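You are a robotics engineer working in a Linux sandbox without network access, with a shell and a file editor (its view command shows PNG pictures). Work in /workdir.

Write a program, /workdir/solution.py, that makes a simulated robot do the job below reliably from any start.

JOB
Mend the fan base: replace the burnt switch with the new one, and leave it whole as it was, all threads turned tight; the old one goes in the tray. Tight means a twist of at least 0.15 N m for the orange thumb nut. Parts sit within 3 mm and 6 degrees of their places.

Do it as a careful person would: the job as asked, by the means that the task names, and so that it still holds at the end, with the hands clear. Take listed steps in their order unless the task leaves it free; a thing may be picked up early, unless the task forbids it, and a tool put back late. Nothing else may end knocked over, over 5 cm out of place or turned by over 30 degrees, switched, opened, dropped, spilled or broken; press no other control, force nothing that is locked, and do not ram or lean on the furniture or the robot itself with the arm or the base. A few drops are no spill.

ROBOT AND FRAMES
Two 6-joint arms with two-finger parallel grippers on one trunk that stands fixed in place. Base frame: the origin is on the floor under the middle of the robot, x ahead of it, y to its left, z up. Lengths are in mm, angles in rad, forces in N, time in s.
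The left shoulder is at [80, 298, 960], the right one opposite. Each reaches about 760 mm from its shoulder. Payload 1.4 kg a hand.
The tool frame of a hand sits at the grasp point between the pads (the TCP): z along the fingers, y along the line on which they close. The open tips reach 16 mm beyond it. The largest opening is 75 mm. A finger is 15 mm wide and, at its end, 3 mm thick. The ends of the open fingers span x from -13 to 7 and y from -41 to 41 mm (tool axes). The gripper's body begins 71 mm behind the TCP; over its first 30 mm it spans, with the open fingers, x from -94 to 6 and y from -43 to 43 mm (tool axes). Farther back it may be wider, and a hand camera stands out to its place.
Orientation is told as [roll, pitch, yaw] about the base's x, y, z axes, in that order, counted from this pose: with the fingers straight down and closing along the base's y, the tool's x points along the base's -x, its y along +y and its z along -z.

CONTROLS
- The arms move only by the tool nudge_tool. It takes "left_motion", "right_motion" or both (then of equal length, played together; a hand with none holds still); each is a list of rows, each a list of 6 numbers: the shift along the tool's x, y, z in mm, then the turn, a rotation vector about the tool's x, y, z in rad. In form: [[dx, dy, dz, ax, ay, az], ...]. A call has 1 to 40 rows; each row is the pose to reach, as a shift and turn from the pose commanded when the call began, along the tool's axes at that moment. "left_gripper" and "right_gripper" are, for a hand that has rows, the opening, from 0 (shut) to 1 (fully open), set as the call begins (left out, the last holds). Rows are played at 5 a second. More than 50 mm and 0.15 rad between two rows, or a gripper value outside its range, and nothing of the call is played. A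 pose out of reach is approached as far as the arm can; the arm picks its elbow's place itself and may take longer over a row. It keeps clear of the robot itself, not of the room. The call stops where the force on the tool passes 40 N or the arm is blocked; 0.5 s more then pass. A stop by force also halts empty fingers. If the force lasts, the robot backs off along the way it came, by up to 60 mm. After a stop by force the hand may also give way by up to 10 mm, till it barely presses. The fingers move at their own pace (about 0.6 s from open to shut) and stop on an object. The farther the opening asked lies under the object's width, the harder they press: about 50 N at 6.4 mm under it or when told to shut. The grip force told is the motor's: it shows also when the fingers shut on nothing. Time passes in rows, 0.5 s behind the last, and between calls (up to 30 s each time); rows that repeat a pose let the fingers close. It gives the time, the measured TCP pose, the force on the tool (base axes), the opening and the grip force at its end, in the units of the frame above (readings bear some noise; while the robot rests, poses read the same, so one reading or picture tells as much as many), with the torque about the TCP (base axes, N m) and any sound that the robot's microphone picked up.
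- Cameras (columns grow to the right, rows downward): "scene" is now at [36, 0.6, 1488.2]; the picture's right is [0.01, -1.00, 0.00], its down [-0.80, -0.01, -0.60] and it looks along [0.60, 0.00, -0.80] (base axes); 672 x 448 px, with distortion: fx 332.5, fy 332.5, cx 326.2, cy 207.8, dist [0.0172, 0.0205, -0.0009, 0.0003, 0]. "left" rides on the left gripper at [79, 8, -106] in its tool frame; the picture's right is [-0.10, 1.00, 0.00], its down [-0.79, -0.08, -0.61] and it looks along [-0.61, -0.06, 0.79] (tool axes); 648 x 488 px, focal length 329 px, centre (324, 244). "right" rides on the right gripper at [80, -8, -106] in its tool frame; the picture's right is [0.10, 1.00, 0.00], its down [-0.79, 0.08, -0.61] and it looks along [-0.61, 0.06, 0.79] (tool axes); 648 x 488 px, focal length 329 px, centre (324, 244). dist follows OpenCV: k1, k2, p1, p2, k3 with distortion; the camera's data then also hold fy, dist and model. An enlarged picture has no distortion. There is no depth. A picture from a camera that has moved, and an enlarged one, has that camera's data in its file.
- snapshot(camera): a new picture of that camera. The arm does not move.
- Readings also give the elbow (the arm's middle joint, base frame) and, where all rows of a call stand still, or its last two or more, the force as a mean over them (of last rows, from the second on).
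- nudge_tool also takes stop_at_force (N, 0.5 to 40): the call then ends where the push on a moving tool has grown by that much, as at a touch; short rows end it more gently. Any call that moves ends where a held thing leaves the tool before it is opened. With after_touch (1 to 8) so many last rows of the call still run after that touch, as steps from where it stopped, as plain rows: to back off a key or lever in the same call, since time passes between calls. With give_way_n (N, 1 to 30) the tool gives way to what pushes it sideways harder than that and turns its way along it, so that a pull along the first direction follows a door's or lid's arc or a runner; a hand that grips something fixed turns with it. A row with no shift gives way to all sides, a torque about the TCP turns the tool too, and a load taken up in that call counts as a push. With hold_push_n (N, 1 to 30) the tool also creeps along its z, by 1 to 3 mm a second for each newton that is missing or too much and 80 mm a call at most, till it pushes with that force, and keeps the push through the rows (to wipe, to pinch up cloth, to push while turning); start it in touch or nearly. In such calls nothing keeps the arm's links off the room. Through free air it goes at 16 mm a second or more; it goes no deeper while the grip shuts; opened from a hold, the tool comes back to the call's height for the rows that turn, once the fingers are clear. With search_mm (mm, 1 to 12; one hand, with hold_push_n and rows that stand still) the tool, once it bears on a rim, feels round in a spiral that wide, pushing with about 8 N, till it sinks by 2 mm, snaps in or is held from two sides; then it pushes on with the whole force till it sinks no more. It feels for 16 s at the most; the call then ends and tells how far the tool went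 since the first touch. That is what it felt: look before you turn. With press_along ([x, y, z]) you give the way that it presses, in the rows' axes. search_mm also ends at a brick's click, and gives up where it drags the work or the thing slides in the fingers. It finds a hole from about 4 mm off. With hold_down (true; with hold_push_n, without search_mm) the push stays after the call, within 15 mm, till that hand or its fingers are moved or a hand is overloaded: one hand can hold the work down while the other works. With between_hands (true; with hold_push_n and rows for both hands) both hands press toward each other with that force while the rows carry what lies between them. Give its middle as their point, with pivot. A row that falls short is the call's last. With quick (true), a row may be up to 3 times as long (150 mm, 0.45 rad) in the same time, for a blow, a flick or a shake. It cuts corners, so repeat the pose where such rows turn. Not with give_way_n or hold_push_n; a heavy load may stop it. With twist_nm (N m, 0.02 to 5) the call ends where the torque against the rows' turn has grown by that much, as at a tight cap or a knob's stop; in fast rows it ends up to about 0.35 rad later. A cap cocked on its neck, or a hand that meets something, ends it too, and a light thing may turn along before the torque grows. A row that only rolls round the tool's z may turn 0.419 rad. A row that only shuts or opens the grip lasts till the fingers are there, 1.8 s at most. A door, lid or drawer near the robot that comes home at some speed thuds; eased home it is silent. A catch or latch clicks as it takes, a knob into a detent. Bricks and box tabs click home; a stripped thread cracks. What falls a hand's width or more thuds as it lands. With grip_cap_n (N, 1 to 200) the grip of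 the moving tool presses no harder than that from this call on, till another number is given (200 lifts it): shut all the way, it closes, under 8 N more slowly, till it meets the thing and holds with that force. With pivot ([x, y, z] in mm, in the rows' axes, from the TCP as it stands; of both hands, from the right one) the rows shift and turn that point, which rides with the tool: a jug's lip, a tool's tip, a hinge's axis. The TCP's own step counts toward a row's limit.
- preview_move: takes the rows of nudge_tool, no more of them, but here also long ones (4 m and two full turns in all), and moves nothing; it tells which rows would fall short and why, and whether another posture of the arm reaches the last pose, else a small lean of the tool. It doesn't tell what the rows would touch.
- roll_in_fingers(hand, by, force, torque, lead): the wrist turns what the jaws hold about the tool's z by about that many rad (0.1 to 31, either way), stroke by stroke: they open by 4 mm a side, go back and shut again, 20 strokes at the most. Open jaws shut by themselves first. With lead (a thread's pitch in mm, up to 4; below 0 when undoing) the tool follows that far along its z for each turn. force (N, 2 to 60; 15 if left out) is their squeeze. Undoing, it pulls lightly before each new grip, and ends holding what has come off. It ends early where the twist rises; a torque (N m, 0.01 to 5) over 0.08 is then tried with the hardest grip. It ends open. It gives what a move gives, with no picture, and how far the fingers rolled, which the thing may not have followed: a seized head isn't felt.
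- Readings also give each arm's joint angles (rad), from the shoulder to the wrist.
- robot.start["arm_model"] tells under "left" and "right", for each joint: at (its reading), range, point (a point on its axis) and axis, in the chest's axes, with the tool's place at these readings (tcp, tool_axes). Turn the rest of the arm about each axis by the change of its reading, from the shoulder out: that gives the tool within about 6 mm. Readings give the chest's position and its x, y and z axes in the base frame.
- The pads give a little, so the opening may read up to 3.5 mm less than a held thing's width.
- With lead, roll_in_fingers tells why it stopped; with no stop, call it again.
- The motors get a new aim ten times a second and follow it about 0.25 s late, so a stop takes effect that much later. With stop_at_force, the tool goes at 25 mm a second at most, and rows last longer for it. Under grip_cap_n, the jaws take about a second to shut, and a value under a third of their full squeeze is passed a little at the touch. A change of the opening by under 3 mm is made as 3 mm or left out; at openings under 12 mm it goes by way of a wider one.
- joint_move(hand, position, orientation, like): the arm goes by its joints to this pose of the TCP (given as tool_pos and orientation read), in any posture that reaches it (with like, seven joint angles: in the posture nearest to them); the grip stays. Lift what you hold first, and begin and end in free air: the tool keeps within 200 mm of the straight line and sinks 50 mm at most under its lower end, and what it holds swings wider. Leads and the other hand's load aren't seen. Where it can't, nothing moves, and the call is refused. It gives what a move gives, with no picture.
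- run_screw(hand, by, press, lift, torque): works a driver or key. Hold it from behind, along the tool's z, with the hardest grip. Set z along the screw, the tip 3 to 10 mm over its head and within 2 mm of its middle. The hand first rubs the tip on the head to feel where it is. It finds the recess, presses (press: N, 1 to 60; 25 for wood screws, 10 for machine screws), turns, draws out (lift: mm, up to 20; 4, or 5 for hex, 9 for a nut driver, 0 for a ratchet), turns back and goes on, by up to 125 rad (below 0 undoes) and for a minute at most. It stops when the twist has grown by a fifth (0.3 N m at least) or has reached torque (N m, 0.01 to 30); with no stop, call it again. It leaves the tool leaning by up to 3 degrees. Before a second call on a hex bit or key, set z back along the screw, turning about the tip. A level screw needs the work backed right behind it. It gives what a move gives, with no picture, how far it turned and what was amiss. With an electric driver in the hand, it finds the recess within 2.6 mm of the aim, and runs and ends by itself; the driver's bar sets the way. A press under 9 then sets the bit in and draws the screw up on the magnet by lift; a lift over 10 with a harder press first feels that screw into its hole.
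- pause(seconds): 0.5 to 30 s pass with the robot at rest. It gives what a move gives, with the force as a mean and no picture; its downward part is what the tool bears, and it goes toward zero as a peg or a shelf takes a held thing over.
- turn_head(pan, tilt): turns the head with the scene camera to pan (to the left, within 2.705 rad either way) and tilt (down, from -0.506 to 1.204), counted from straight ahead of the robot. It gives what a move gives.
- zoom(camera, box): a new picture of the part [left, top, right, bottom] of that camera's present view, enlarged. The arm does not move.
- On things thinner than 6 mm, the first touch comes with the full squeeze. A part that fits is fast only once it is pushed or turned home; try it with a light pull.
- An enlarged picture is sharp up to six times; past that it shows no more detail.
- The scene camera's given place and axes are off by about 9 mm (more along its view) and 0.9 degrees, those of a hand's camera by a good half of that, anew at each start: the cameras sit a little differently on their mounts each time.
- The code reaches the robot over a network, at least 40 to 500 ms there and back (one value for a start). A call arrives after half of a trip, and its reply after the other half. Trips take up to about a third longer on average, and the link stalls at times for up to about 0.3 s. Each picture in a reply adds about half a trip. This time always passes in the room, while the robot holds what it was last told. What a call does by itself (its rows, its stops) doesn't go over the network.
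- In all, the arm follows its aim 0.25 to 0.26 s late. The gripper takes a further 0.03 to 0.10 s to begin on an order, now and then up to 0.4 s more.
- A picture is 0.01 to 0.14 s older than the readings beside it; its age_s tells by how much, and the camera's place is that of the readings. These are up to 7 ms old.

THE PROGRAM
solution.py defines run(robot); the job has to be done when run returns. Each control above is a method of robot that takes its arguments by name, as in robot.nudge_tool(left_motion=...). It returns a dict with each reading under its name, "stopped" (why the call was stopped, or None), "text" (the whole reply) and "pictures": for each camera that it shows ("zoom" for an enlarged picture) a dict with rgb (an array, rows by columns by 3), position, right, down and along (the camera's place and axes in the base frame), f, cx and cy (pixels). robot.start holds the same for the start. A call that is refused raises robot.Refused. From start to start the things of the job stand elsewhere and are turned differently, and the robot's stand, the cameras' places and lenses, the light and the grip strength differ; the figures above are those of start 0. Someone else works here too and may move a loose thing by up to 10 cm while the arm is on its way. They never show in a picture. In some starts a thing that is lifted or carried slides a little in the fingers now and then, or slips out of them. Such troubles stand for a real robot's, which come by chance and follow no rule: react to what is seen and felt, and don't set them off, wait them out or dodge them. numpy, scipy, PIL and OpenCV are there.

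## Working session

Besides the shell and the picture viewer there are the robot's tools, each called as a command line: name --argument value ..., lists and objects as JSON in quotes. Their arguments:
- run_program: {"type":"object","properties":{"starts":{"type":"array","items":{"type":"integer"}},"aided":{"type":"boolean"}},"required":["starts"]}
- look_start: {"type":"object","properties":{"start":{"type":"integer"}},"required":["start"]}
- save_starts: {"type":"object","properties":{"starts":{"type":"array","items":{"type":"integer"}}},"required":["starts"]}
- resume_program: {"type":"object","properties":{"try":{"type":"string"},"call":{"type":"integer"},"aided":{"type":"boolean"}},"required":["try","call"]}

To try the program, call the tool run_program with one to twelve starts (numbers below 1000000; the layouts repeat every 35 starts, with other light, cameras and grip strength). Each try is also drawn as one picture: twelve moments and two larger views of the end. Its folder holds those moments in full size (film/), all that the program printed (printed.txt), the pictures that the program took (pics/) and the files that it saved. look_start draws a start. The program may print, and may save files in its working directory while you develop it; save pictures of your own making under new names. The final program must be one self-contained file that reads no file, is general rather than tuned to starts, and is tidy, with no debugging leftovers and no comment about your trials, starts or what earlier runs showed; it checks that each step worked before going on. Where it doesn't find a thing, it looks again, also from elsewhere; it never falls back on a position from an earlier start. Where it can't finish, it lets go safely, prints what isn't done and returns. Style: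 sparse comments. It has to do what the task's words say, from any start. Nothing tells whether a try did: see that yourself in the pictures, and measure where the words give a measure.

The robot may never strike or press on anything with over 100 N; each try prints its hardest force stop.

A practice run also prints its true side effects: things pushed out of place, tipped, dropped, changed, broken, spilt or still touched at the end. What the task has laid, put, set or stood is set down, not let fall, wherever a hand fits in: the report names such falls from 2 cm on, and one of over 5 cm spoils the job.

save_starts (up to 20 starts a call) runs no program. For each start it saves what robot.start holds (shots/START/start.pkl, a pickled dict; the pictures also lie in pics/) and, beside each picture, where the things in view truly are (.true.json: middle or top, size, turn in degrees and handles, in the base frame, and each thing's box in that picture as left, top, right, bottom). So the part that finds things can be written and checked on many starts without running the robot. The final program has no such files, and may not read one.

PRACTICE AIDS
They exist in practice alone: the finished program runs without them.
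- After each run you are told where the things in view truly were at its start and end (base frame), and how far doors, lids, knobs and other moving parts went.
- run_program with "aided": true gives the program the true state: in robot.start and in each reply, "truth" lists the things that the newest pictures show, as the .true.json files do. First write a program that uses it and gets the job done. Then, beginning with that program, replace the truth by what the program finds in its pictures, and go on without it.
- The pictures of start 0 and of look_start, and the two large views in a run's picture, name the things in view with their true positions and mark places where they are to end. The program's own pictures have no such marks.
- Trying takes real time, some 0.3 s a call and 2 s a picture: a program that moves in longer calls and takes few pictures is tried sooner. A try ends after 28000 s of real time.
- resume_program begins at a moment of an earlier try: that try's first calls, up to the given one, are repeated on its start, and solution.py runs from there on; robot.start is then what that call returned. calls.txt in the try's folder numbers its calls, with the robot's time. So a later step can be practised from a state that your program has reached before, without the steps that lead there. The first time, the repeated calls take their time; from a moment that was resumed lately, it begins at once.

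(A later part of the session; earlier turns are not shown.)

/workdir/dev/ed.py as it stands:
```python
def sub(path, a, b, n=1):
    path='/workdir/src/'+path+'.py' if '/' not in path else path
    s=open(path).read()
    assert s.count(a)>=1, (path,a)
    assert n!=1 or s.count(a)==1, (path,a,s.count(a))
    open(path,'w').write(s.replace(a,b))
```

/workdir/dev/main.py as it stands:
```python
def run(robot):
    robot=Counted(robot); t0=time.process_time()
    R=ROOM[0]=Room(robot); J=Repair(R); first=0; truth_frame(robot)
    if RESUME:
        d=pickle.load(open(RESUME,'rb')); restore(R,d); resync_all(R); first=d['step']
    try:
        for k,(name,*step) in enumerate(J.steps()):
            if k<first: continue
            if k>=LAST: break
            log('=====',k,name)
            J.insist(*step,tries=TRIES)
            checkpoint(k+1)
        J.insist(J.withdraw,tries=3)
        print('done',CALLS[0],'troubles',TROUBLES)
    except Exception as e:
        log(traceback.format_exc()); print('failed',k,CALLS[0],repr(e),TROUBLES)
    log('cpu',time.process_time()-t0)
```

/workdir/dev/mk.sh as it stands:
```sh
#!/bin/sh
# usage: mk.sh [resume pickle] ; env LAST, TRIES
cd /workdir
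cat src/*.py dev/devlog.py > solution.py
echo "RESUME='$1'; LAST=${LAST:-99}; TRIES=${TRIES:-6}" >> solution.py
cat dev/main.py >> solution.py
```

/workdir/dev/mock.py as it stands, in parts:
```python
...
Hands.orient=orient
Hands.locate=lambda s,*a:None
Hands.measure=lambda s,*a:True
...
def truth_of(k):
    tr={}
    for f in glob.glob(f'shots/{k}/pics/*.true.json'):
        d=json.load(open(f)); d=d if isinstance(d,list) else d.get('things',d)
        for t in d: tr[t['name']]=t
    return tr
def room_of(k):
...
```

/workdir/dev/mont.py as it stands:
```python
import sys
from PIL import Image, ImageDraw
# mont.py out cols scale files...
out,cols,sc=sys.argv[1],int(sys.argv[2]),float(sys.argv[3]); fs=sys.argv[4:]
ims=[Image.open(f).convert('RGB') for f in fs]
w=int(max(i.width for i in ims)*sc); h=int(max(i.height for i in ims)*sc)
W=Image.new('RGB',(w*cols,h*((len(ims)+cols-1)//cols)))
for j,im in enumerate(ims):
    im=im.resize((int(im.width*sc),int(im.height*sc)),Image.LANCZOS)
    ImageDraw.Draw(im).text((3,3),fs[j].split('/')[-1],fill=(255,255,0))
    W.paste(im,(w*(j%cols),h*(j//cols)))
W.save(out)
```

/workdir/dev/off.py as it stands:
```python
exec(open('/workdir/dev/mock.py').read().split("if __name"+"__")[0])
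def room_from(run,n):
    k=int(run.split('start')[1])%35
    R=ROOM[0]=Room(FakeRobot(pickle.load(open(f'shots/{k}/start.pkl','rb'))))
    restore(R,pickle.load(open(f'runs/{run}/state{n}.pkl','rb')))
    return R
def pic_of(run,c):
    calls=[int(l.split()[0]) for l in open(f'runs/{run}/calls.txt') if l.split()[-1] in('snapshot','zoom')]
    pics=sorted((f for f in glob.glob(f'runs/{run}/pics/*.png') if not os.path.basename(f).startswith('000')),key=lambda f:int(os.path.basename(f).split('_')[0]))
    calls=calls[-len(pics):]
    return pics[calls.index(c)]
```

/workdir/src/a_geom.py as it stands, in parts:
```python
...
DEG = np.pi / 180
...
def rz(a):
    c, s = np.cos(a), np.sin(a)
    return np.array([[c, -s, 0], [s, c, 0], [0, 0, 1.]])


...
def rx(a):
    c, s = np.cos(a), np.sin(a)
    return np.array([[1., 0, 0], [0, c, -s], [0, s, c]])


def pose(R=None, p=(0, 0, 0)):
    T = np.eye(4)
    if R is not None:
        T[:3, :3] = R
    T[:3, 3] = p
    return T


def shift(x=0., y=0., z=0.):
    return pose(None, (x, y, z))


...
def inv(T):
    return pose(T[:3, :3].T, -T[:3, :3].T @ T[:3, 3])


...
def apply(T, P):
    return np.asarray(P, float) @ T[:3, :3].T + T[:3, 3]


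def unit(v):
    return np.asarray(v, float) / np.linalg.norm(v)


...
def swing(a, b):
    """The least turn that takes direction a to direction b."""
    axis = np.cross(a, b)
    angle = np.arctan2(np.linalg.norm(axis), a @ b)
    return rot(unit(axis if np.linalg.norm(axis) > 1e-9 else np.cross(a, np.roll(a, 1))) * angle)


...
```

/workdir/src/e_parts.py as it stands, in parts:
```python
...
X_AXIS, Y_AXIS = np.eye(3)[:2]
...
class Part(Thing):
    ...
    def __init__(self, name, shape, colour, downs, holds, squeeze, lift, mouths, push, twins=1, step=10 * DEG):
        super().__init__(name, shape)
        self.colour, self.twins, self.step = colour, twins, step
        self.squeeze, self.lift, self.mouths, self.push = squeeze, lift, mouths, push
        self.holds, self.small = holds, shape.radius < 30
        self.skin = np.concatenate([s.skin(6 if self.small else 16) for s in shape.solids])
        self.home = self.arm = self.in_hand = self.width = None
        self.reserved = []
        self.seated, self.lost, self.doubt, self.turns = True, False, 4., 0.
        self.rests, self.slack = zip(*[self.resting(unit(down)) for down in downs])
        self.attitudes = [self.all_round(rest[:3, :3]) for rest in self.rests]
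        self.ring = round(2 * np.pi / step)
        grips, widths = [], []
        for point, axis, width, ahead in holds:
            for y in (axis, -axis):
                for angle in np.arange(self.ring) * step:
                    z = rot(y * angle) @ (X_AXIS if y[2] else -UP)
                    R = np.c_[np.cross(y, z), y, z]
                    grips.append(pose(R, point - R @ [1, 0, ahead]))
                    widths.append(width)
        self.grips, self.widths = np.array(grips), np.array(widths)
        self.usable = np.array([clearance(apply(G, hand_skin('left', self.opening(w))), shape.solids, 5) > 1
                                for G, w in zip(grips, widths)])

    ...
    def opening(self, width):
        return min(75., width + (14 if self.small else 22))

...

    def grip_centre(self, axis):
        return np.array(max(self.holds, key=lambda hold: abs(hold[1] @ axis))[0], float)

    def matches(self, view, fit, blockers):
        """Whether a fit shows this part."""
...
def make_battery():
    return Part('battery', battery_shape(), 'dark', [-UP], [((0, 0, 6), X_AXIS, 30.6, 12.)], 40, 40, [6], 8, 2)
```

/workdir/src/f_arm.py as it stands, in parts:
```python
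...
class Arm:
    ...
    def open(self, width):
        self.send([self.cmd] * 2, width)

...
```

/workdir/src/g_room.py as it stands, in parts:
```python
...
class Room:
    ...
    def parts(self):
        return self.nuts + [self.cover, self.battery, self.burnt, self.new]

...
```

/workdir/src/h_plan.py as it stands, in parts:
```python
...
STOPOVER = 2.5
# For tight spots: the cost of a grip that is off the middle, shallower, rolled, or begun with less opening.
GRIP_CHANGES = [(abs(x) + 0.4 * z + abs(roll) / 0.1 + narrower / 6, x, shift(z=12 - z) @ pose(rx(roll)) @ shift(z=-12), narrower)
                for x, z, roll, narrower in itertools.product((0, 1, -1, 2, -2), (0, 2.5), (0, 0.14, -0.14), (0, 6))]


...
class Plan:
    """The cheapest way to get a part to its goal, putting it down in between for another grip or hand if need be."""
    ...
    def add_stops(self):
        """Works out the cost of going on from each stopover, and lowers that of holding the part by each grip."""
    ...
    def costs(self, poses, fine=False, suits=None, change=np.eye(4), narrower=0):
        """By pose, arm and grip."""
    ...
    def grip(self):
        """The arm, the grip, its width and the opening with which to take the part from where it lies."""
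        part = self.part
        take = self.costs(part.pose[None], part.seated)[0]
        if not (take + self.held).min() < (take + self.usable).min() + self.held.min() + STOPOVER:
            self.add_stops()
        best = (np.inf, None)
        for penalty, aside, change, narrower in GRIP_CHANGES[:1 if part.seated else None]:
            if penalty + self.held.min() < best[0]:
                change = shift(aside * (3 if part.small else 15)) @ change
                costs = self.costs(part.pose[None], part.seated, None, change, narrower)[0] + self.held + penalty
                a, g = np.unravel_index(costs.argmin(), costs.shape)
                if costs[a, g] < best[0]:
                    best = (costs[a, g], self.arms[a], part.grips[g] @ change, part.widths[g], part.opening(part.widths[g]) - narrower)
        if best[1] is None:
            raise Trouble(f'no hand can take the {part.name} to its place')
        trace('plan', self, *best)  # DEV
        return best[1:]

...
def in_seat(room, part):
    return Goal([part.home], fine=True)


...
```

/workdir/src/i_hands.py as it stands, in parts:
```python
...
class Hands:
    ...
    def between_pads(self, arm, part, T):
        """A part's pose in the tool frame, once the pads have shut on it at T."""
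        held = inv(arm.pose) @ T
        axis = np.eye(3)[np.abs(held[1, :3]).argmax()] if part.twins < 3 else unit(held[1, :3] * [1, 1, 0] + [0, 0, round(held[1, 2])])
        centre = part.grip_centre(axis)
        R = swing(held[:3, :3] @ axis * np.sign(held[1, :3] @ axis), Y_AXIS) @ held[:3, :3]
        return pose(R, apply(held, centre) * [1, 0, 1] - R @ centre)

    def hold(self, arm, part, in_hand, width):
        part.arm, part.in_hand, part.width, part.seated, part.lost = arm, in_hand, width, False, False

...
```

```bash
cd /workdir; sed -i 's/\[((0, 0, 6), X_AXIS, 30.6, 12.)\]/[((0, 0, 22), X_AXIS, 30.6, -4.)]/' src/e_parts.py; sed -i 's/^Hands.locate=lambda s,\*a:None/def _loc(s,arm,p,w): s.room.note_seat(p); p.lost=False; return True\nHands.locate=_loc/' dev/mock.py; cat dev/t7.py; (python dev/mock.py 0 1 2 3 4 5 6 7 8 9 10 11 12 13 14 15 16 17 > /tmp/m1.txt 2>&1 &  python dev/mock.py 18 19 20 21 22 23 24 25 26 27 28 29 30 31 32 33 34 > /tmp/m2.txt 2>&1; wait); cat /tmp/m1.txt /tmp/m2.txt | cut -c1-330
```

```text
exec(open('/workdir/dev/lib.py').read())
import time
def trace(kind,*a):
    if kind=='search': print('  search',a[0].name,round(a[1],2),end=';')
    if kind=='recognise': print('  rec',a[0].name,np.round(a[2],2),np.round(a[4:],2),end=';')
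class PicRobot:
    def __init__(s,start,pic): s.start,s.pic=start,pic
    def turn_head(s,**k): pass
    def snapshot(s,camera): return {'pictures':{camera:s.pic}}
    def zoom(s,camera,box):
        v=View(s.pic); k=v.w/(box[2]-box[0])
        M=np.array([[k,0,-k*box[0]+(k-1)/2],[0,k,-k*box[1]+(k-1)/2]])
        p=dict(s.pic,rgb=cv2.warpAffine(v.rgb,M,(v.w,v.h),flags=cv2.INTER_CUBIC),f=v.f*k,cx=(v.c[0]+.5-box[0])*k,cy=(v.c[1]+.5-box[1])*k,dist=None)
        return {'pictures':{'zoom':p}}
ims=[]
for d in sorted(glob.glob('runs/013_start*')):
    k=int(d.split('start')[1]); tr={t['name']:t for t in json.load(open(d+'/truth.json'))}
    t0=time.time(); R=Room(PicRobot(pickle.load(open(f'shots/{k}/start.pkl','rb')),load(sorted(glob.glob(d+'/pics/*_scene.png'))[-1]))); t1=time.time()
    for A in R.arms: A.reading=pose(tool_axes(SIDE[A.hand]*45*DEG),[240,SIDE[A.hand]*480,1050])
    R.survey(); v=R.scene(); t2=time.time()
    c=tr['black base cover']; F=pose(rz((c['yaw']+90)*DEG),c['centre'][:2]+[740]); E=F@inv(R.base.pose)
    for at in R.hints(v,R.new)[:3]:
        T=R.recognise(R.scene([at],30),R.new,at)
        if T is not None: R.new.pose=T; R.new.lost=False; break
    print('\n',k,'base',untwist(inv(F)@R.base.pose),[(t.name,(apply(E,t.middle)-tr[t.name]['centre']).round(0)) for t in (R.tray,R.leaflet,R.new) if t.pose is not None and t.name in tr],[apply(E,t.middle).round(0) for t in R.clutter],tr.get('switch block',{}).get('centre'),np.round([t1-t0,t2-t1,time.time()-t2],1))
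    im=v.rgb.copy(); P=np.dstack(np.meshgrid(MAP_X,MAP_Y,[R.table],indexing='ij')).reshape(len(MAP_X),-1,3)
    edge=R.bare&~ndimage.binary_erosion(R.bare); draw(v,P[edge],inv(v.cam),1,(0,255,0),im,8)
    for t in [R.tray,R.leaflet,R.new]+R.clutter:
        if t.pose is not None: draw(v,t.shape.corners,inv(v.cam)@t.pose,1,(255,0,255),im,10 if t is R.new else 30)
    ims.append(im[20:380,60:610])
sheet([cv2.resize(i,None,fx=.85,fy=.85,interpolation=cv2.INTER_AREA) for i in ims],4)
0 [530. 150.] nea:l25/176 >-150,86 far:l30/64 >-150,-106 cove:l-0(1.8) >-86,278 batt:l-0(2.6) >-166,-10 burn:l35(2.3) >13,-249 new:r-5(9.3) >-94,-363* new:l50(5.7) >-147,-159* new:l5(0.3) >0,-4 batt:l-0(0.2) >0,0 cove:l-0(0.2) near:l-10(0.2) >-56,68 far:l30(0.5) >56,-68 23s
1 [480. 150.] nea:l25/176 >60,214 far:l20/88 >76,278 cove:l-0(1.6) >-68,278 batt:l-0(2.9) >-100,438 burn:l25(0.8) >-9,-230 new:r45(7.2) >-153,-158* new:l10(0.3) >0,-4 batt:l-0(0.1) >0,0 cove:l-0(0.1) near:l15(0.2) >-56,68 far:l20(0.2) >56,-68 19s
2 [480. 150.] nea:l25/176 >60,214 far:l20/88 >-148,-90 cove:l-0(1.6) >-68,278 batt:l-0(2.8) >-116,454 burn:l30(1.7) >20,-263 new:l50(5.9) >-145,-159* new:l5(0.4) >0,-4 batt:l-0(0.1) >0,0 cove:l-0(0.1) near:l15(0.2) >-56,68 far:l25(0.5) >56,-68 19s
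3 [480. 200.] nea:l25/168 >-20,180 far:l10/168 >60,212 cove:l-0(1.7) >-84,308 batt:l30(3.7) >-116,-380 burn:l20(0.7) >22,-233 new:r37(9.6) >-26,-327* new:r50(5.4) >-151,-145* new:l5(0.2) >0,-4 batt:l30(1.0) >0,0 cove:l0(0.0) near:l-5(0.1) >-56,68 far:l15(0.1) >56,-68 23s
4 [380. 150.] nea:l25/176 >112,358 far:l-0/104 >-32,-250 cove:l-0(1.7) >-16,278 batt:l-0(2.8) >-16,438 burn:r25(0.8) >94,-300 new:r-10(9.4) >-22,-309* new:r50(5.5) >-10,-314* new:r25(0.8) >0,-4 batt:l-0(0.0) >0,0 cove:l0(0.0) near:l10(0.2) >-56,68 far:l5(0.1) >56,-68 27s
5 [ 410. -127.] nea:r5/160 >-153,-2 far:r-10/104 >129,-172 cove:r-0(2.7) >276,-342 batt:r10(2.9) >-176,111 burn:r5(0.2) >27,-240 new:rV-5(19.1) >138,-221* new:r50(6.1) >147,-274* new:r5(0.1) >0,-4 batt:r10(0.1) >0,0 cove:r0(0.0) near:r-0(0.0) >-56,68 far:r15(0.1) >56,-68 24s
6 [530. 150.] nea:l25/176 >-22,182 far:l30/64 >-150,38 cove:l-0(2.0) >-102,278 batt:l-0(3.3) >-150,438 burn:l35(1.9) >22,-229 new:r-7(9.6) >-62,-393* new:r50(5.6) >-153,-95* new:l5(0.3) >0,-4 batt:l0(0.2) >0,0 cove:l-0(0.2) near:l-10(0.1) >-56,68 far:l30(0.7) >56,-68 22s
7 [480. 150.] nea:l25/176 >-116,166 far:l20/88 >-148,-58 cove:l-0(1.7) >-36,278 batt:l-0(2.8) >-116,422 burn:l25(0.8) >-10,-233 new:lV20(17.5) >-147,-114* new:l50(5.3) >-145,-127* new:l5(0.4) >0,-4 batt:l0(0.1) >0,0 cove:l-0(0.1) near:l-10(0.1) >-56,68 far:l25(0.7) >56,-68 24s
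8 [530. 150.] nea:l25/176 >-22,182 far:l30/64 >26,198 cove:l-0(2.2) >-102,278 batt:l-0(3.4) >-150,438 burn:l40(3.7) >68,-214 new:l50(5.5) >-146,-111* new:l5(0.3) >0,-4 batt:l0(0.2) >0,0 cove:l-0(0.2) near:l-10(0.2) >-56,68 far:l30(0.7) >56,-68 23s
9 [480. 200.] nea:l25/168 >-20,180 far:l10/168 >-36,-188 cove:l-0(1.8) >-84,324 batt:l20(3.5) >-132,-364 burn:l40(2.7) >84,-295 new:l-15(9.5) >-141,-111* new:l50(5.2) >-144,-113* new:l5(0.2) >0,-4 batt:l20(0.7) >0,0 cove:l0(0.0) near:l-5(0.1) >-56,68 far:l15(0.2) >56,-68 27s
10 [530. 100.] nea:l25/176 >-22,184 far:l35/64 >58,216 cove:l-10(2.1) >-102,280 batt:l-0(3.3) >-134,456 burn:l40(2.5) >2,-235 new:r0(9.2) >-87,-384* new:r50(5.8) >-155,-155* new:l15(0.5) >0,-4 batt:l-0(0.4) >0,0 cove:l-10(0.3) near:l-15(0.2) >-56,68 far:l35(1.5) >56,-68 22s
11 [ 445. -163.] nea:r5/152 >-147,123 far:r-10/112 >181,-137 cove:r-0(2.8) >226,-341 batt:r-0(3.1) >-170,33 burn:r5(0.2) >31,-218 new:r-10(10.2) >191,-186* new:r50(5.2) >129,-167* new:r5(0.1) >-0,-4 batt:r-0(0.0) >0,0 cove:r-0(0.1) near:r5(0.1) >-56,68 far:r-0(0.0) >56,-68 22s
12 [480. 200.] nea:l25/168 >60,180 far:l10/168 >-148,-60 cove:l-0(1.5) >-68,260 batt:l-0(2.9) >-116,420 burn:l25(0.9) >34,-229 new:r50(5.6) >-131,-134* new:l10(0.3) >0,-4 batt:l-0(0.1) >0,0 cove:l-0(0.0) near:l-5(0.1) >-56,68 far:l15(1.0) >56,-68 18s
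13 [530. 150.] nea:l25/176 >26,182 far:l30/64 >-134,-138 cove:l-0(1.8) >-102,262 batt:l-0(2.5) >-166,-10 burn:l35(1.8) >-7,-254 new:r50(5.9) >-171,-206* new:l5(0.3) >0,-4 batt:l0(0.2) >0,0 cove:l-0(0.2) near:l10(0.3) >-56,68 far:l30(0.6) >56,-68 16s
14 [530. 150.] nea:l25/176 >26,182 far:l30/64 >-38,-202 cove:l-0(2.1) >-86,262 batt:l-0(3.1) >-134,422 burn:l40(3.6) >54,-196 new:l50(5.4) >-153,-69* new:l10(0.3) >0,-4 batt:l0(0.2) >0,0 cove:l-0(0.2) near:l10(0.3) >-56,68 far:l30(0.7) >56,-68 20s
15 [380. 100.] nea:l25/176 >112,184 far:l-0/192 >64,168 cove:l-0(1.7) >32,296 batt:l-0(2.3) >-48,472 burn:r15(0.3) >-17,-275 !!no hand can take the new switch to its place FAILED no hand can take the new switch to its place 35s
16 [ 375. -163.] nea:r-10/104 >-143,59 far:r-10/112 >163,-156 cove:r-0(2.8) >287,-280 batt:r-0(2.2) >-154,184 burn:r-0(0.4) >91,-294 new:r-15(11.5) >179,-319* new:r-35(6.0) >325,-422* new:r5(0.1) >-0,-4 batt:r0(0.1) >0,0 cove:r0(0.0) near:r-0(0.0) >-56,68 far:r0(0.1) >56,-68 25s
17 [430. 100.] nea:l25/176 >-98,168 far:l10/160 >94,168 cove:l-0(1.4) >-2,280 batt:l-0(2.3) >-98,472 burn:r25(0.8) >47,-216 new:r-35(5.4) >-13,-379* new:r25(0.8) >0,-4 batt:l0(0.1) >0,0 cove:l-0(0.0) near:l15(0.2) >-56,68 far:l15(0.2) >56,-68 23s
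18 [480.  50.] nea:l25/176 >-100,170 far:l30/64 >-36,-182 cove:l10(1.8) >-36,314 batt:l10(2.4) >-164,-6 burn:r25(0.9) >96,-300 new:r20(9.4) >-14,-257* new:r-35(5.7) >-19,-256* new:r25(0.9) >0,-4 batt:l10(0.2) >0,0 cove:l10(0.3) near:l15(0.2) >-56,68 far:r30(0.5) >56,-68 24s
19 [ 410. -127.] nea:r5/160 >-142,-13 far:r-10/104 >197,-149 cove:r-0(2.4) >265,-330 batt:r-0(2.4) >-165,77 burn:r5(0.2) >69,-214 new:l25(9.7) >-121,220* new:r50(5.8) >181,-195* new:r5(0.1) >0,-4 batt:r-0(0.1) >0,0 cove:r-0(0.0) near:r0(0.0) >-56,68 far:r-0(0.0) >56,-68 23s
20 [480.  50.] nea:l25/176 >-100,170 far:l30/64 >-148,10 cove:l10(1.8) >-20,282 batt:l10(2.4) >-84,458 burn:r25(0.9) >23,-231 new:r0(8.9) >-35,-382* new:r50(5.5) >-128,-145* new:l10(0.3) >0,-4 batt:l10(0.2) >0,0 cove:l10(0.3) near:l15(0.2) >-56,68 far:r40(0.8) >56,-68 24s
21 [530. 250.] nea:l25/160 >58,194 far:l20/80 >-134,-142 cove:l-0(1.9) >-102,258 batt:l-0(2.7) >-166,-14 burn:l40(3.7) >84,-276 new:r0(9.1) >-80,-393* new:r50(5.4) >-145,-330* new:l5(0.2) >0,-4 batt:l-0(0.1) >0,0 cove:l0(0.1) near:l20(0.3) >-56,68 far:l25(0.3) >56,-68 27s
22 [430. 100.] nea:l25/176 >-66,168 far:l10/160 >30,168 cove:l-0(1.7) >-18,296 batt:l-0(2.3) >-98,472 burn:r25(0.8) >34,-241 new:r0(9.8) >-25,-443* new:r-35(5.7) >-49,-178* new:l10(0.3) >0,-4 batt:l-0(0.1) >0,0 cove:l-0(0.0) near:l-15(0.2) >-56,68 far:l10(1.2) >56,-68 27s
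23 [ 445. -163.] nea:r5/152 >-147,123 far:r-10/112 >136,-205 cove:r-0(2.3) >215,-352 batt:r-0(2.8) >-170,33 burn:r10(0.2) >7,-245 new:rV-30(10.8) >142,-162* new:r20(0.5) >-0,-4 batt:r-0(0.0) >0,0 cove:r-0(0.1) near:r5(0.1) >-56,68 far:r-0(0.0) >56,-68 16s
24 [380. 150.] nea:l25/176 >-64,166 far:l-0/104 >128,150 cove:l-0(1.4) >32,278 batt:l-0(2.4) >-64,454 burn:l15(0.4) >29,-236 new:lV50(8.4) >-53,-166* new:l15(0.4) >0,-4 batt:l0(0.0) >0,0 cove:l0(0.0) near:l-10(0.1) >-56,68 far:l20(0.2) >56,-68 19s
25 [530. 200.] nea:l25/168 >42,180 far:l25/72 >-150,-348 cove:l-0(1.9) >-86,260 batt:l-0(3.4) >-134,420 burn:l30(1.4) >3,-273 new:l40(9.5) >-143,-47* new:l50(5.4) >-131,-145* new:l5(0.2) >0,-4 batt:l0(0.1) >0,0 cove:l0(0.1) near:l-5(0.4) >-56,68 far:l25(0.3) >56,-68 20s
26 [ 410. -127.] nea:r5/160 >141,-161 far:r-10/104 >84,-172 cove:r-0(3.0) >288,-398 batt:r10(2.8) >-165,122 burn:r5(0.2) >89,-294 new:l30(11.1) >-111,240* new:l50(6.4) >-69,171* new:r20(1.1) >0,-4 batt:r10(0.2) >0,0 cove:r-0(0.0) near:r15(0.1) >-56,68 far:r-0(0.1) >56,-68 26s
27 [480. 250.] nea:l25/160 >60,194 far:l10/168 >-36,-174 cove:l-0(1.6) >-84,274 batt:l-0(3.2) >-164,2 burn:l35(1.8) >84,-298 new:r50(5.3) >-127,-331* new:l5(0.2) >0,-4 batt:l0(0.1) >0,0 cove:l0(0.0) near:l15(0.2) >-56,68 far:l15(0.2) >56,-68 20s
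28 [480. 200.] nea:l25/168 >60,180 far:l10/168 >-148,-60 cove:l-0(1.5) >-68,260 batt:l-0(2.9) >-116,420 burn:l25(0.9) >51,-211 new:r20(9.1) >-33,-387* new:l50(5.5) >-135,-135* new:l10(0.2) >0,-4 batt:l-0(0.1) >0,0 cove:l-0(0.0) near:l-5(0.1) >-56,68 far:l15(1.0) >56,-68 24s
29 [430. 100.] nea:l25/176 >-98,168 far:l10/160 >94,168 cove:l-0(1.4) >-2,280 batt:l-0(2.3) >-98,472 burn:r25(0.8) >96,-300 new:r10(9.1) >-23,-194* new:r50(5.5) >-12,-296* new:r25(0.8) >0,-4 batt:l0(0.1) >0,0 cove:l-0(0.0) near:l15(0.2) >-56,68 far:l15(0.2) >56,-68 32s
30 [430. 100.] nea:l25/176 >-98,168 far:l10/160 >94,168 cove:l-0(1.4) >-2,280 batt:l-0(2.3) >-98,472 burn:r25(0.8) >96,-300 new:r20(8.8) >-12,-243* new:r-35(5.3) >-40,-183* new:l15(0.4) >0,-4 batt:l0(0.1) >0,0 cove:l-0(0.0) near:l15(0.2) >-56,68 far:l15(0.2) >56,-68 31s
31 [530. 150.] nea:l25/176 >26,182 far:l30/64 >-150,54 cove:l-0(1.8) >-86,262 batt:l-0(3.1) >-134,422 burn:l35(2.3) >1,-264 new:r50(5.3) >-152,-64* new:l5(0.3) >0,-4 batt:l0(0.2) >0,0 cove:l-0(0.2) near:l10(0.3) >-56,68 far:l30(0.7) >56,-68 17s
32 [530. 200.] nea:l25/168 >42,180 far:l25/72 >-134,-332 cove:l-0(1.9) >-86,260 batt:l-0(3.4) >-134,420 burn:l25(0.9) >9,-200 new:r50(5.5) >-131,-135* new:l10(0.3) >0,-4 batt:l0(0.1) >0,0 cove:l0(0.1) near:l-5(0.4) >-56,68 far:l25(0.4) >56,-68 17s
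33 [430. 150.] nea:l25/176 >78,166 far:l5/192 >110,198 cove:l-0(1.4) >-18,278 batt:l-0(2.4) >-114,454 burn:l20(0.6) >-26,-257 new:r50(6.2) >-144,-356* new:l25(0.8) >0,-4 batt:l-0(0.0) >0,0 cove:l-0(0.0) near:l15(0.2) >-56,68 far:l10(0.2) >56,-68 21s
34 [530. 200.] nea:l25/168 >42,180 far:l25/72 >-134,-156 cove:l-0(2.1) >-86,260 batt:l-0(3.4) >-134,420 burn:l35(1.7) >59,-200 new:l-35(5.5) >-150,-38* new:l10(0.3) >0,-4 batt:l0(0.1) >0,0 cove:l-0(0.1) near:l-5(0.4) >-56,68 far:l25(0.3) >56,-68 17s
```

```bash
cd /workdir; cat > /tmp/q.py <<'F'
exec(open('/workdir/dev/off.py').read())
for k in range(35):
    tr=truth_of(k); c=tr['black base cover']; F=pose(rz((c['yaw']+90)*DEG),c['centre'][:2]+[740]); sw=tr.get('new switch')
    if sw: print(k,c['centre'][:2],sw['centre'],apply(inv(F),sw['centre']).round(),sw['yaw'],sw.get('tilt'))
F
python /tmp/q.py; python dev/mont.py /tmp/a.png 1 1.5 shots/15/pics/000_scene.png
```

```text
0 [530.0, 150.0] [526.0, -195.0, 748.0] [  -4. -345.    8.] 176.0 90
1 [480.0, 150.0] [337.0, 51.0, 748.0] [-143.  -99.    8.] 20.0 90
2 [480.0, 150.0] [346.0, -177.0, 748.0] [-134. -327.    8.] -168.0 90
3 [480.0, 200.0] [398.0, 57.0, 752.0] [ -82. -143.   12.] 0.0 118
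4 [380.0, 150.0] [375.0, -29.0, 748.0] [  -5. -179.    8.] 51.0 90
5 [410.0, -127.0] [193.0, -272.0, 748.0] [ -51. -256.    8.] -147.0 90
6 [530.0, 150.0] [444.0, 3.0, 753.0] [ -86. -147.   13.] 110.0 90
8 [530.0, 150.0] [336.0, 164.0, 748.0] [-194.   14.    8.] 180.0 90
9 [480.0, 200.0] [339.0, 192.0, 748.0] [-141.   -8.    8.] 132.0 90
10 [530.0, 100.0] [340.0, 9.0, 748.0] [-190.  -91.    8.] 88.0 90
11 [445.0, -163.0] [225.0, -146.0, 748.0] [-168. -144.    8.] -124.0 90
12 [480.0, 200.0] [459.0, -181.0, 748.0] [ -21. -381.    8.] 168.0 90
13 [530.0, 150.0] [371.0, -264.0, 748.0] [-159. -414.    8.] -132.0 90
14 [530.0, 150.0] [373.0, 180.0, 748.0] [-157.   30.    8.] 17.0 90
15 [380.0, 100.0] [212.0, 95.0, 748.0] [-168.   -5.    8.] 142.0 90
16 [375.0, -163.0] [258.0, -300.0, 748.0] [  14. -180.    8.] 135.0 90
17 [430.0, 100.0] [311.0, -256.0, 753.0] [-119. -356.   13.] -3.0 90
18 [480.0, 50.0] [571.0, -133.0, 748.0] [  91. -183.    8.] -83.0 90
19 [410.0, -127.0] [251.0, -222.0, 748.0] [ -45. -180.    8.] -177.0 90
20 [480.0, 50.0] [305.0, -169.0, 748.0] [-175. -219.    8.] -37.0 90
21 [530.0, 250.0] [481.0, -10.0, 748.0] [ -49. -260.    8.] 121.0 90
22 [430.0, 100.0] [282.0, 53.0, 748.0] [-148.  -47.    8.] 133.0 90
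23 [445.0, -163.0] [211.0, -136.0, 748.0] [-185. -146.    8.] 171.0 90
24 [380.0, 150.0] [229.0, 36.0, 748.0] [-151. -114.    8.] 1.0 90
25 [530.0, 200.0] [375.0, 158.0, 748.0] [-155.  -42.    8.] 130.0 90
26 [410.0, -127.0] [242.0, -56.0, 748.0] [-169.  -69.    8.] -172.0 90
27 [480.0, 250.0] [413.0, -135.0, 748.0] [ -67. -385.    8.] -104.0 90
28 [480.0, 200.0] [430.0, 24.0, 748.0] [ -50. -176.    8.] -48.0 90
29 [430.0, 100.0] [520.0, -93.0, 748.0] [  90. -193.    8.] -46.0 90
30 [430.0, 100.0] [512.0, -92.0, 748.0] [  82. -192.    8.] -77.0 90
31 [530.0, 150.0] [383.0, 37.0, 748.0] [-147. -113.    8.] -60.0 90
32 [530.0, 200.0] [349.0, 164.0, 748.0] [-181.  -36.    8.] 152.0 90
33 [430.0, 150.0] [260.0, -185.0, 748.0] [-170. -335.    8.] 7.0 90
34 [530.0, 200.0] [379.0, 212.0, 748.0] [-151.   12.    8.] 151.0 90
```

View /tmp/a.png

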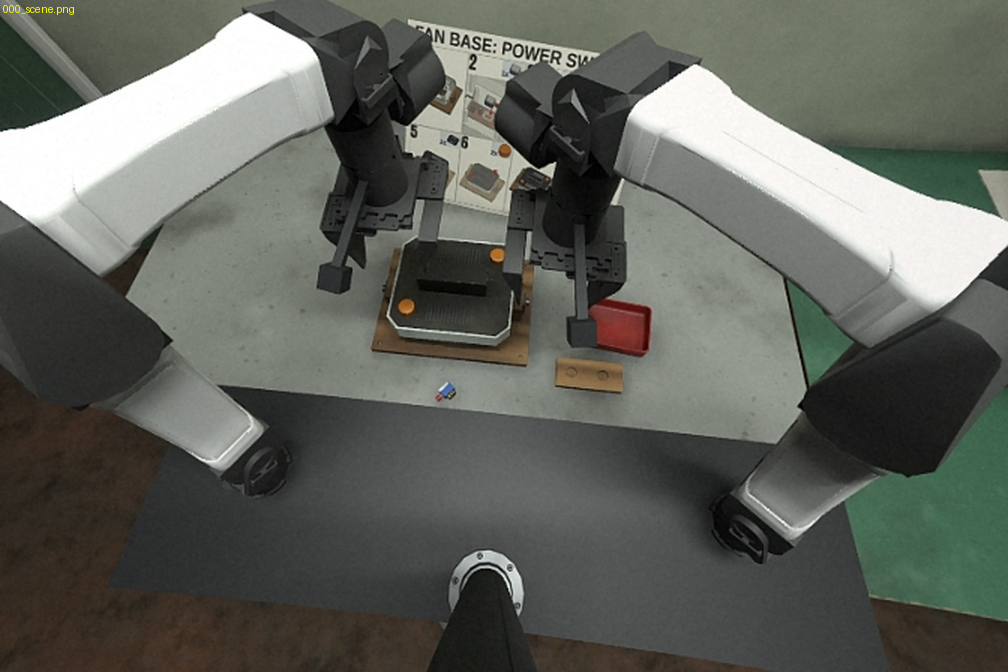

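```bash
cd /workdir; cat > /tmp/q.py <<'F'
exec(open('/workdir/dev/off.py').read())
def options(R,label):
    part=R.new; plan=Plan(R,part,in_seat(R,part)); plan.add_stops(); out=[]
    for penalty, aside, change, narrower in GRIP_CHANGES:
        ch=shift(aside*3)@change
        c=plan.costs(part.pose[None],False,None,ch,narrower)[0]
        for a,g in zip(*np.nonzero(np.isfinite(c))):
            T=part.pose@part.grips[g]@ch
            out.append((round(c[a,g]+penalty,1),round(plan.held[a,g],1),a,part.widths[g],round(np.degrees(np.arcsin(-T[2,0]))),round(np.degrees(np.arctan2(-T[1,0],-T[0,0]))),aside,narrower))
    print(label,len(out),sorted(out)[:6])
R=room_from('029_start50',6); options(R,'real')
R=room_of(15)
for p in R.parts[:5]: p.lost=True
options(R,'mock')
LINING=[]
options(R,'mock no lining')
F
python /tmp/q.py | sed 's/np.float64//g; s/np.int64//g'
```

```text
real 4 [((12.6), (4.9), (0), (34.0), 50, -128, -1, 6), ((13.8), (4.9), (0), (34.0), 50, -128, -2, 0), ((14.0), (4.9), (0), (34.0), 50, -128, -2, 6), ((14.6), (4.9), (0), (34.0), 50, -128, -2, 6)]
mock 0 []
mock no lining 5 [((10.0), (9.1), (1), (23.3), 40, 142, -1, 0), ((10.8), (9.1), (1), (23.3), 40, 142, -1, 0), ((10.8), (9.1), (1), (23.3), 40, 142, -1, 6), ((11.3), (9.2), (1), (23.3), 45, 142, -2, 6), ((11.5), (9.1), (1), (23.3), 40, 142, -1, 6)]
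```

```bash
cd /workdir; cat > /tmp/e.py <<'F'
exec(open('/workdir/dev/ed.py').read())
sub('h_plan','''# For tight spots: the cost of a grip that is off the middle, shallower, rolled, or begun with less opening.
GRIP_CHANGES = [(abs(x) + 0.4 * z + abs(roll) / 0.1 + narrower / 6, x, shift(z=12 - z) @ pose(rx(roll)) @ shift(z=-12), narrower)
                for x, z, roll, narrower in itertools.product((0, 1, -1, 2, -2), (0, 2.5), (0, 0.14, -0.14), (0, 6))]
''','''# For tight spots: the cost of a grip that is off the middle, shallower, rolled, begun with less opening, or askew.
GRIP_CHANGES = [(abs(x) + 0.4 * z + abs(roll) / 0.1 + narrower / 6 + abs(askew) / 0.1, x,
                 shift(z=12 - z) @ pose(rz(askew) @ rx(roll)) @ shift(z=-12), narrower, askew)
                for (narrower, askew), x, z, roll in itertools.product([(0, 0), (6, 0), (0, 0.35), (0, -0.35)],
                                                                       (0, 1, -1, 2, -2), (0, 2.5), (0, 0.14, -0.14))]
''')
sub('h_plan','''        for penalty, aside, change, narrower in GRIP_CHANGES[:1 if part.seated else None]:
            if penalty + self.held.min() < best[0]:''','''        for penalty, aside, change, narrower, askew in GRIP_CHANGES[:1 if part.seated else None]:
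            if penalty + self.held.min() < best[0] and (part.twins == 1 or not askew):''')
sub('h_plan','''                    best = (costs[a, g], self.arms[a], part.grips[g] @ change, part.widths[g], part.opening(part.widths[g]) - narrower)
''','''                    grip = part.grips[g] @ change
                    width = np.ptp(part.shape.corners @ grip[:3, 1]) - 1 if askew else part.widths[g]
                    best = (costs[a, g], self.arms[a], grip, width, part.opening(part.widths[g]) - narrower)
''')
sub('i_hands','''        held = inv(arm.pose) @ T
        axis = np.eye(3)[np.abs(held[1, :3]).argmax()] if part.twins < 3 else unit(held[1, :3] * [1, 1, 0] + [0, 0, round(held[1, 2])])
        centre = part.grip_centre(axis)
        R = swing(held[:3, :3] @ axis * np.sign(held[1, :3] @ axis), Y_AXIS) @ held[:3, :3]
        return pose(R, apply(held, centre) * [1, 0, 1] - R @ centre)
''','''        held = inv(arm.pose) @ T
        line = held[1, :3]
        axis = unit(line * [1, 1, 0] + [0, 0, round(line[2])]) if part in self.room.nuts else unit(np.round(line))
        R = held[:3, :3] if line @ axis < np.cos(14 * DEG) else swing(held[:3, :3] @ axis, Y_AXIS) @ held[:3, :3]
        pads, across = apply(inv(held), [1, 0, 11]), part.shape.corners @ R[1]
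        return pose(R, [1, 0, 11] - R @ pads + Y_AXIS * (R[1] @ pads - (across.min() + across.max()) / 2))
''')
sub('e_parts','''    def grip_centre(self, axis):
        return np.array(max(self.holds, key=lambda hold: abs(hold[1] @ axis))[0], float)

''','')
sub('e_parts','''        self.holds, self.small = holds, shape.radius < 30
''','''        self.small = shape.radius < 30
''')
F
python /tmp/e.py; grep -n "holds\|grip_centre" src/*.py dev/devlog.py; python dev/mock.py 5 15 23 26 | cut -c1-400
```

```text
src/e_parts.py:85:    downs: the directions that may point down when it lies. holds: for each way of gripping it, the point between
src/e_parts.py:90:    def __init__(self, name, shape, colour, downs, holds, squeeze, lift, mouths, push, twins=1, step=10 * DEG):
src/e_parts.py:103:        for point, axis, width, ahead in holds:
src/e_parts.py:153:    holds = [((0, 0, 9.5), Y_AXIS, 16, 12.5), ((6.1, 0, 8), X_AXIS, 34, 12.5), ((0, 0, 4.6), UP, 23.3, 12.5)]
src/e_parts.py:154:    return Part(name, shape, colour, [-UP, Y_AXIS, -Y_AXIS, UP, -X_AXIS], holds, 40, 45, [7.1], 33, step=5 * DEG)
src/e_parts.py:159:        holds = [((0, 0, 7.5), rz(a) @ X_AXIS, 25.5, 13.5) for a in (0, 60 * DEG, 120 * DEG)] + [((0, 0, 7.5), UP, 15, 8.)]
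src/e_parts.py:161:        super().__init__(name, shape, 'orange', [-UP, UP, side], holds, 40, 30, [8.7], 4, 12, 5 * DEG)
src/g_room.py:89:        """The things whose places are known and that no hand holds."""
src/h_plan.py:207:        """Where to put the part that a hand holds, and whether that is the goal."""
src/j_job.py:260:        """Sets down what a hand still holds, and takes the hands away."""
5 [ 410. -127.] nea:r5/160 >-153,-2 far:r-10/104 >129,-172 cove:r-0(2.7) >276,-342 batt:r10(2.9) >-176,111 burn:r5(0.2) >27,-240 new:rV-5(19.1) >138,-221* new:r50(6.1) >147,-274* new:r5(0.1) >0,-4 batt:r10(0.1) >0,0 cove:r0(0.0) near:r-0(0.0) >-56,68 far:r15(0.1) >56,-68 24s
15 [380. 100.] nea:l25/176 >112,184 far:l-0/192 >64,168 cove:l-0(1.7) >32,296 batt:l-0(2.3) >-48,472 burn:r15(0.3) >-17,-275 new:lV-28(15.7) >-38,166* new:l15(0.5) >0,-4 batt:l-0(0.0) >0,0 cove:l0(0.0) near:l15(0.2) >-56,68 far:l-0(0.1) >56,-68 19s
23 [ 445. -163.] nea:r5/152 >-147,123 far:r-10/112 >136,-205 cove:r-0(2.3) >215,-352 batt:r-0(2.8) >-170,33 burn:r10(0.2) >7,-245 new:rV-30(10.8) >142,-162* new:r20(0.5) >-0,-4 batt:r-0(0.0) >0,0 cove:r-0(0.1) near:r5(0.1) >-56,68 far:r-0(0.0) >56,-68 16s
26 [ 410. -127.] nea:r5/160 >141,-161 far:r-10/104 >84,-172 cove:r-0(3.0) >288,-398 batt:r10(2.8) >-165,122 burn:r5(0.2) >89,-294 new:l30(11.1) >-111,240* new:l50(6.4) >-69,171* new:r20(1.1) >0,-4 batt:r10(0.2) >0,0 cove:r-0(0.0) near:r15(0.1) >-56,68 far:r-0(0.1) >56,-68 24s
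```

```bash
cd /workdir; python dev/t7.py 2>&1 | grep -v "^$" | sed -e 's/search [a-z]* [0-9.]*;//g; s/base \[[^]]*\]//; s/array//g; s/  */ /g' | cut -c1-220
```

```text
 rec new switch 0 [0.64 0.58];
 0 [('tray', ([-4., 3., 0.])), ('new switch', ([ 2., 3., -7.]))] [([421., -88., 746.]), ([ 540., -642., 790.])] [420.0, -90.0, 745.0] [0.5 1.9 3.1]
Traceback (most recent call last):
 File "/workdir/dev/t7.py", line 20, in <module>
 R.survey(); v=R.scene(); t2=time.time()
 ~~~~~~~~^^
 File "/workdir/src/g_room.py", line 254, in survey
 self.find_base()
 ~~~~~~~~~~~~~~^^
 File "/workdir/src/g_room.py", line 183, in find_base
 raise Trouble('the fan base is not to be seen')
Trouble: the fan base is not to be seen
```

```bash
cd /workdir; TRIES=8 sh dev/mk.sh; python -c "import ast;ast.parse(open('solution.py').read())"; rm -rf /tmp/src_030; cp -r src /tmp/src_030
```

```text
(no output)
```

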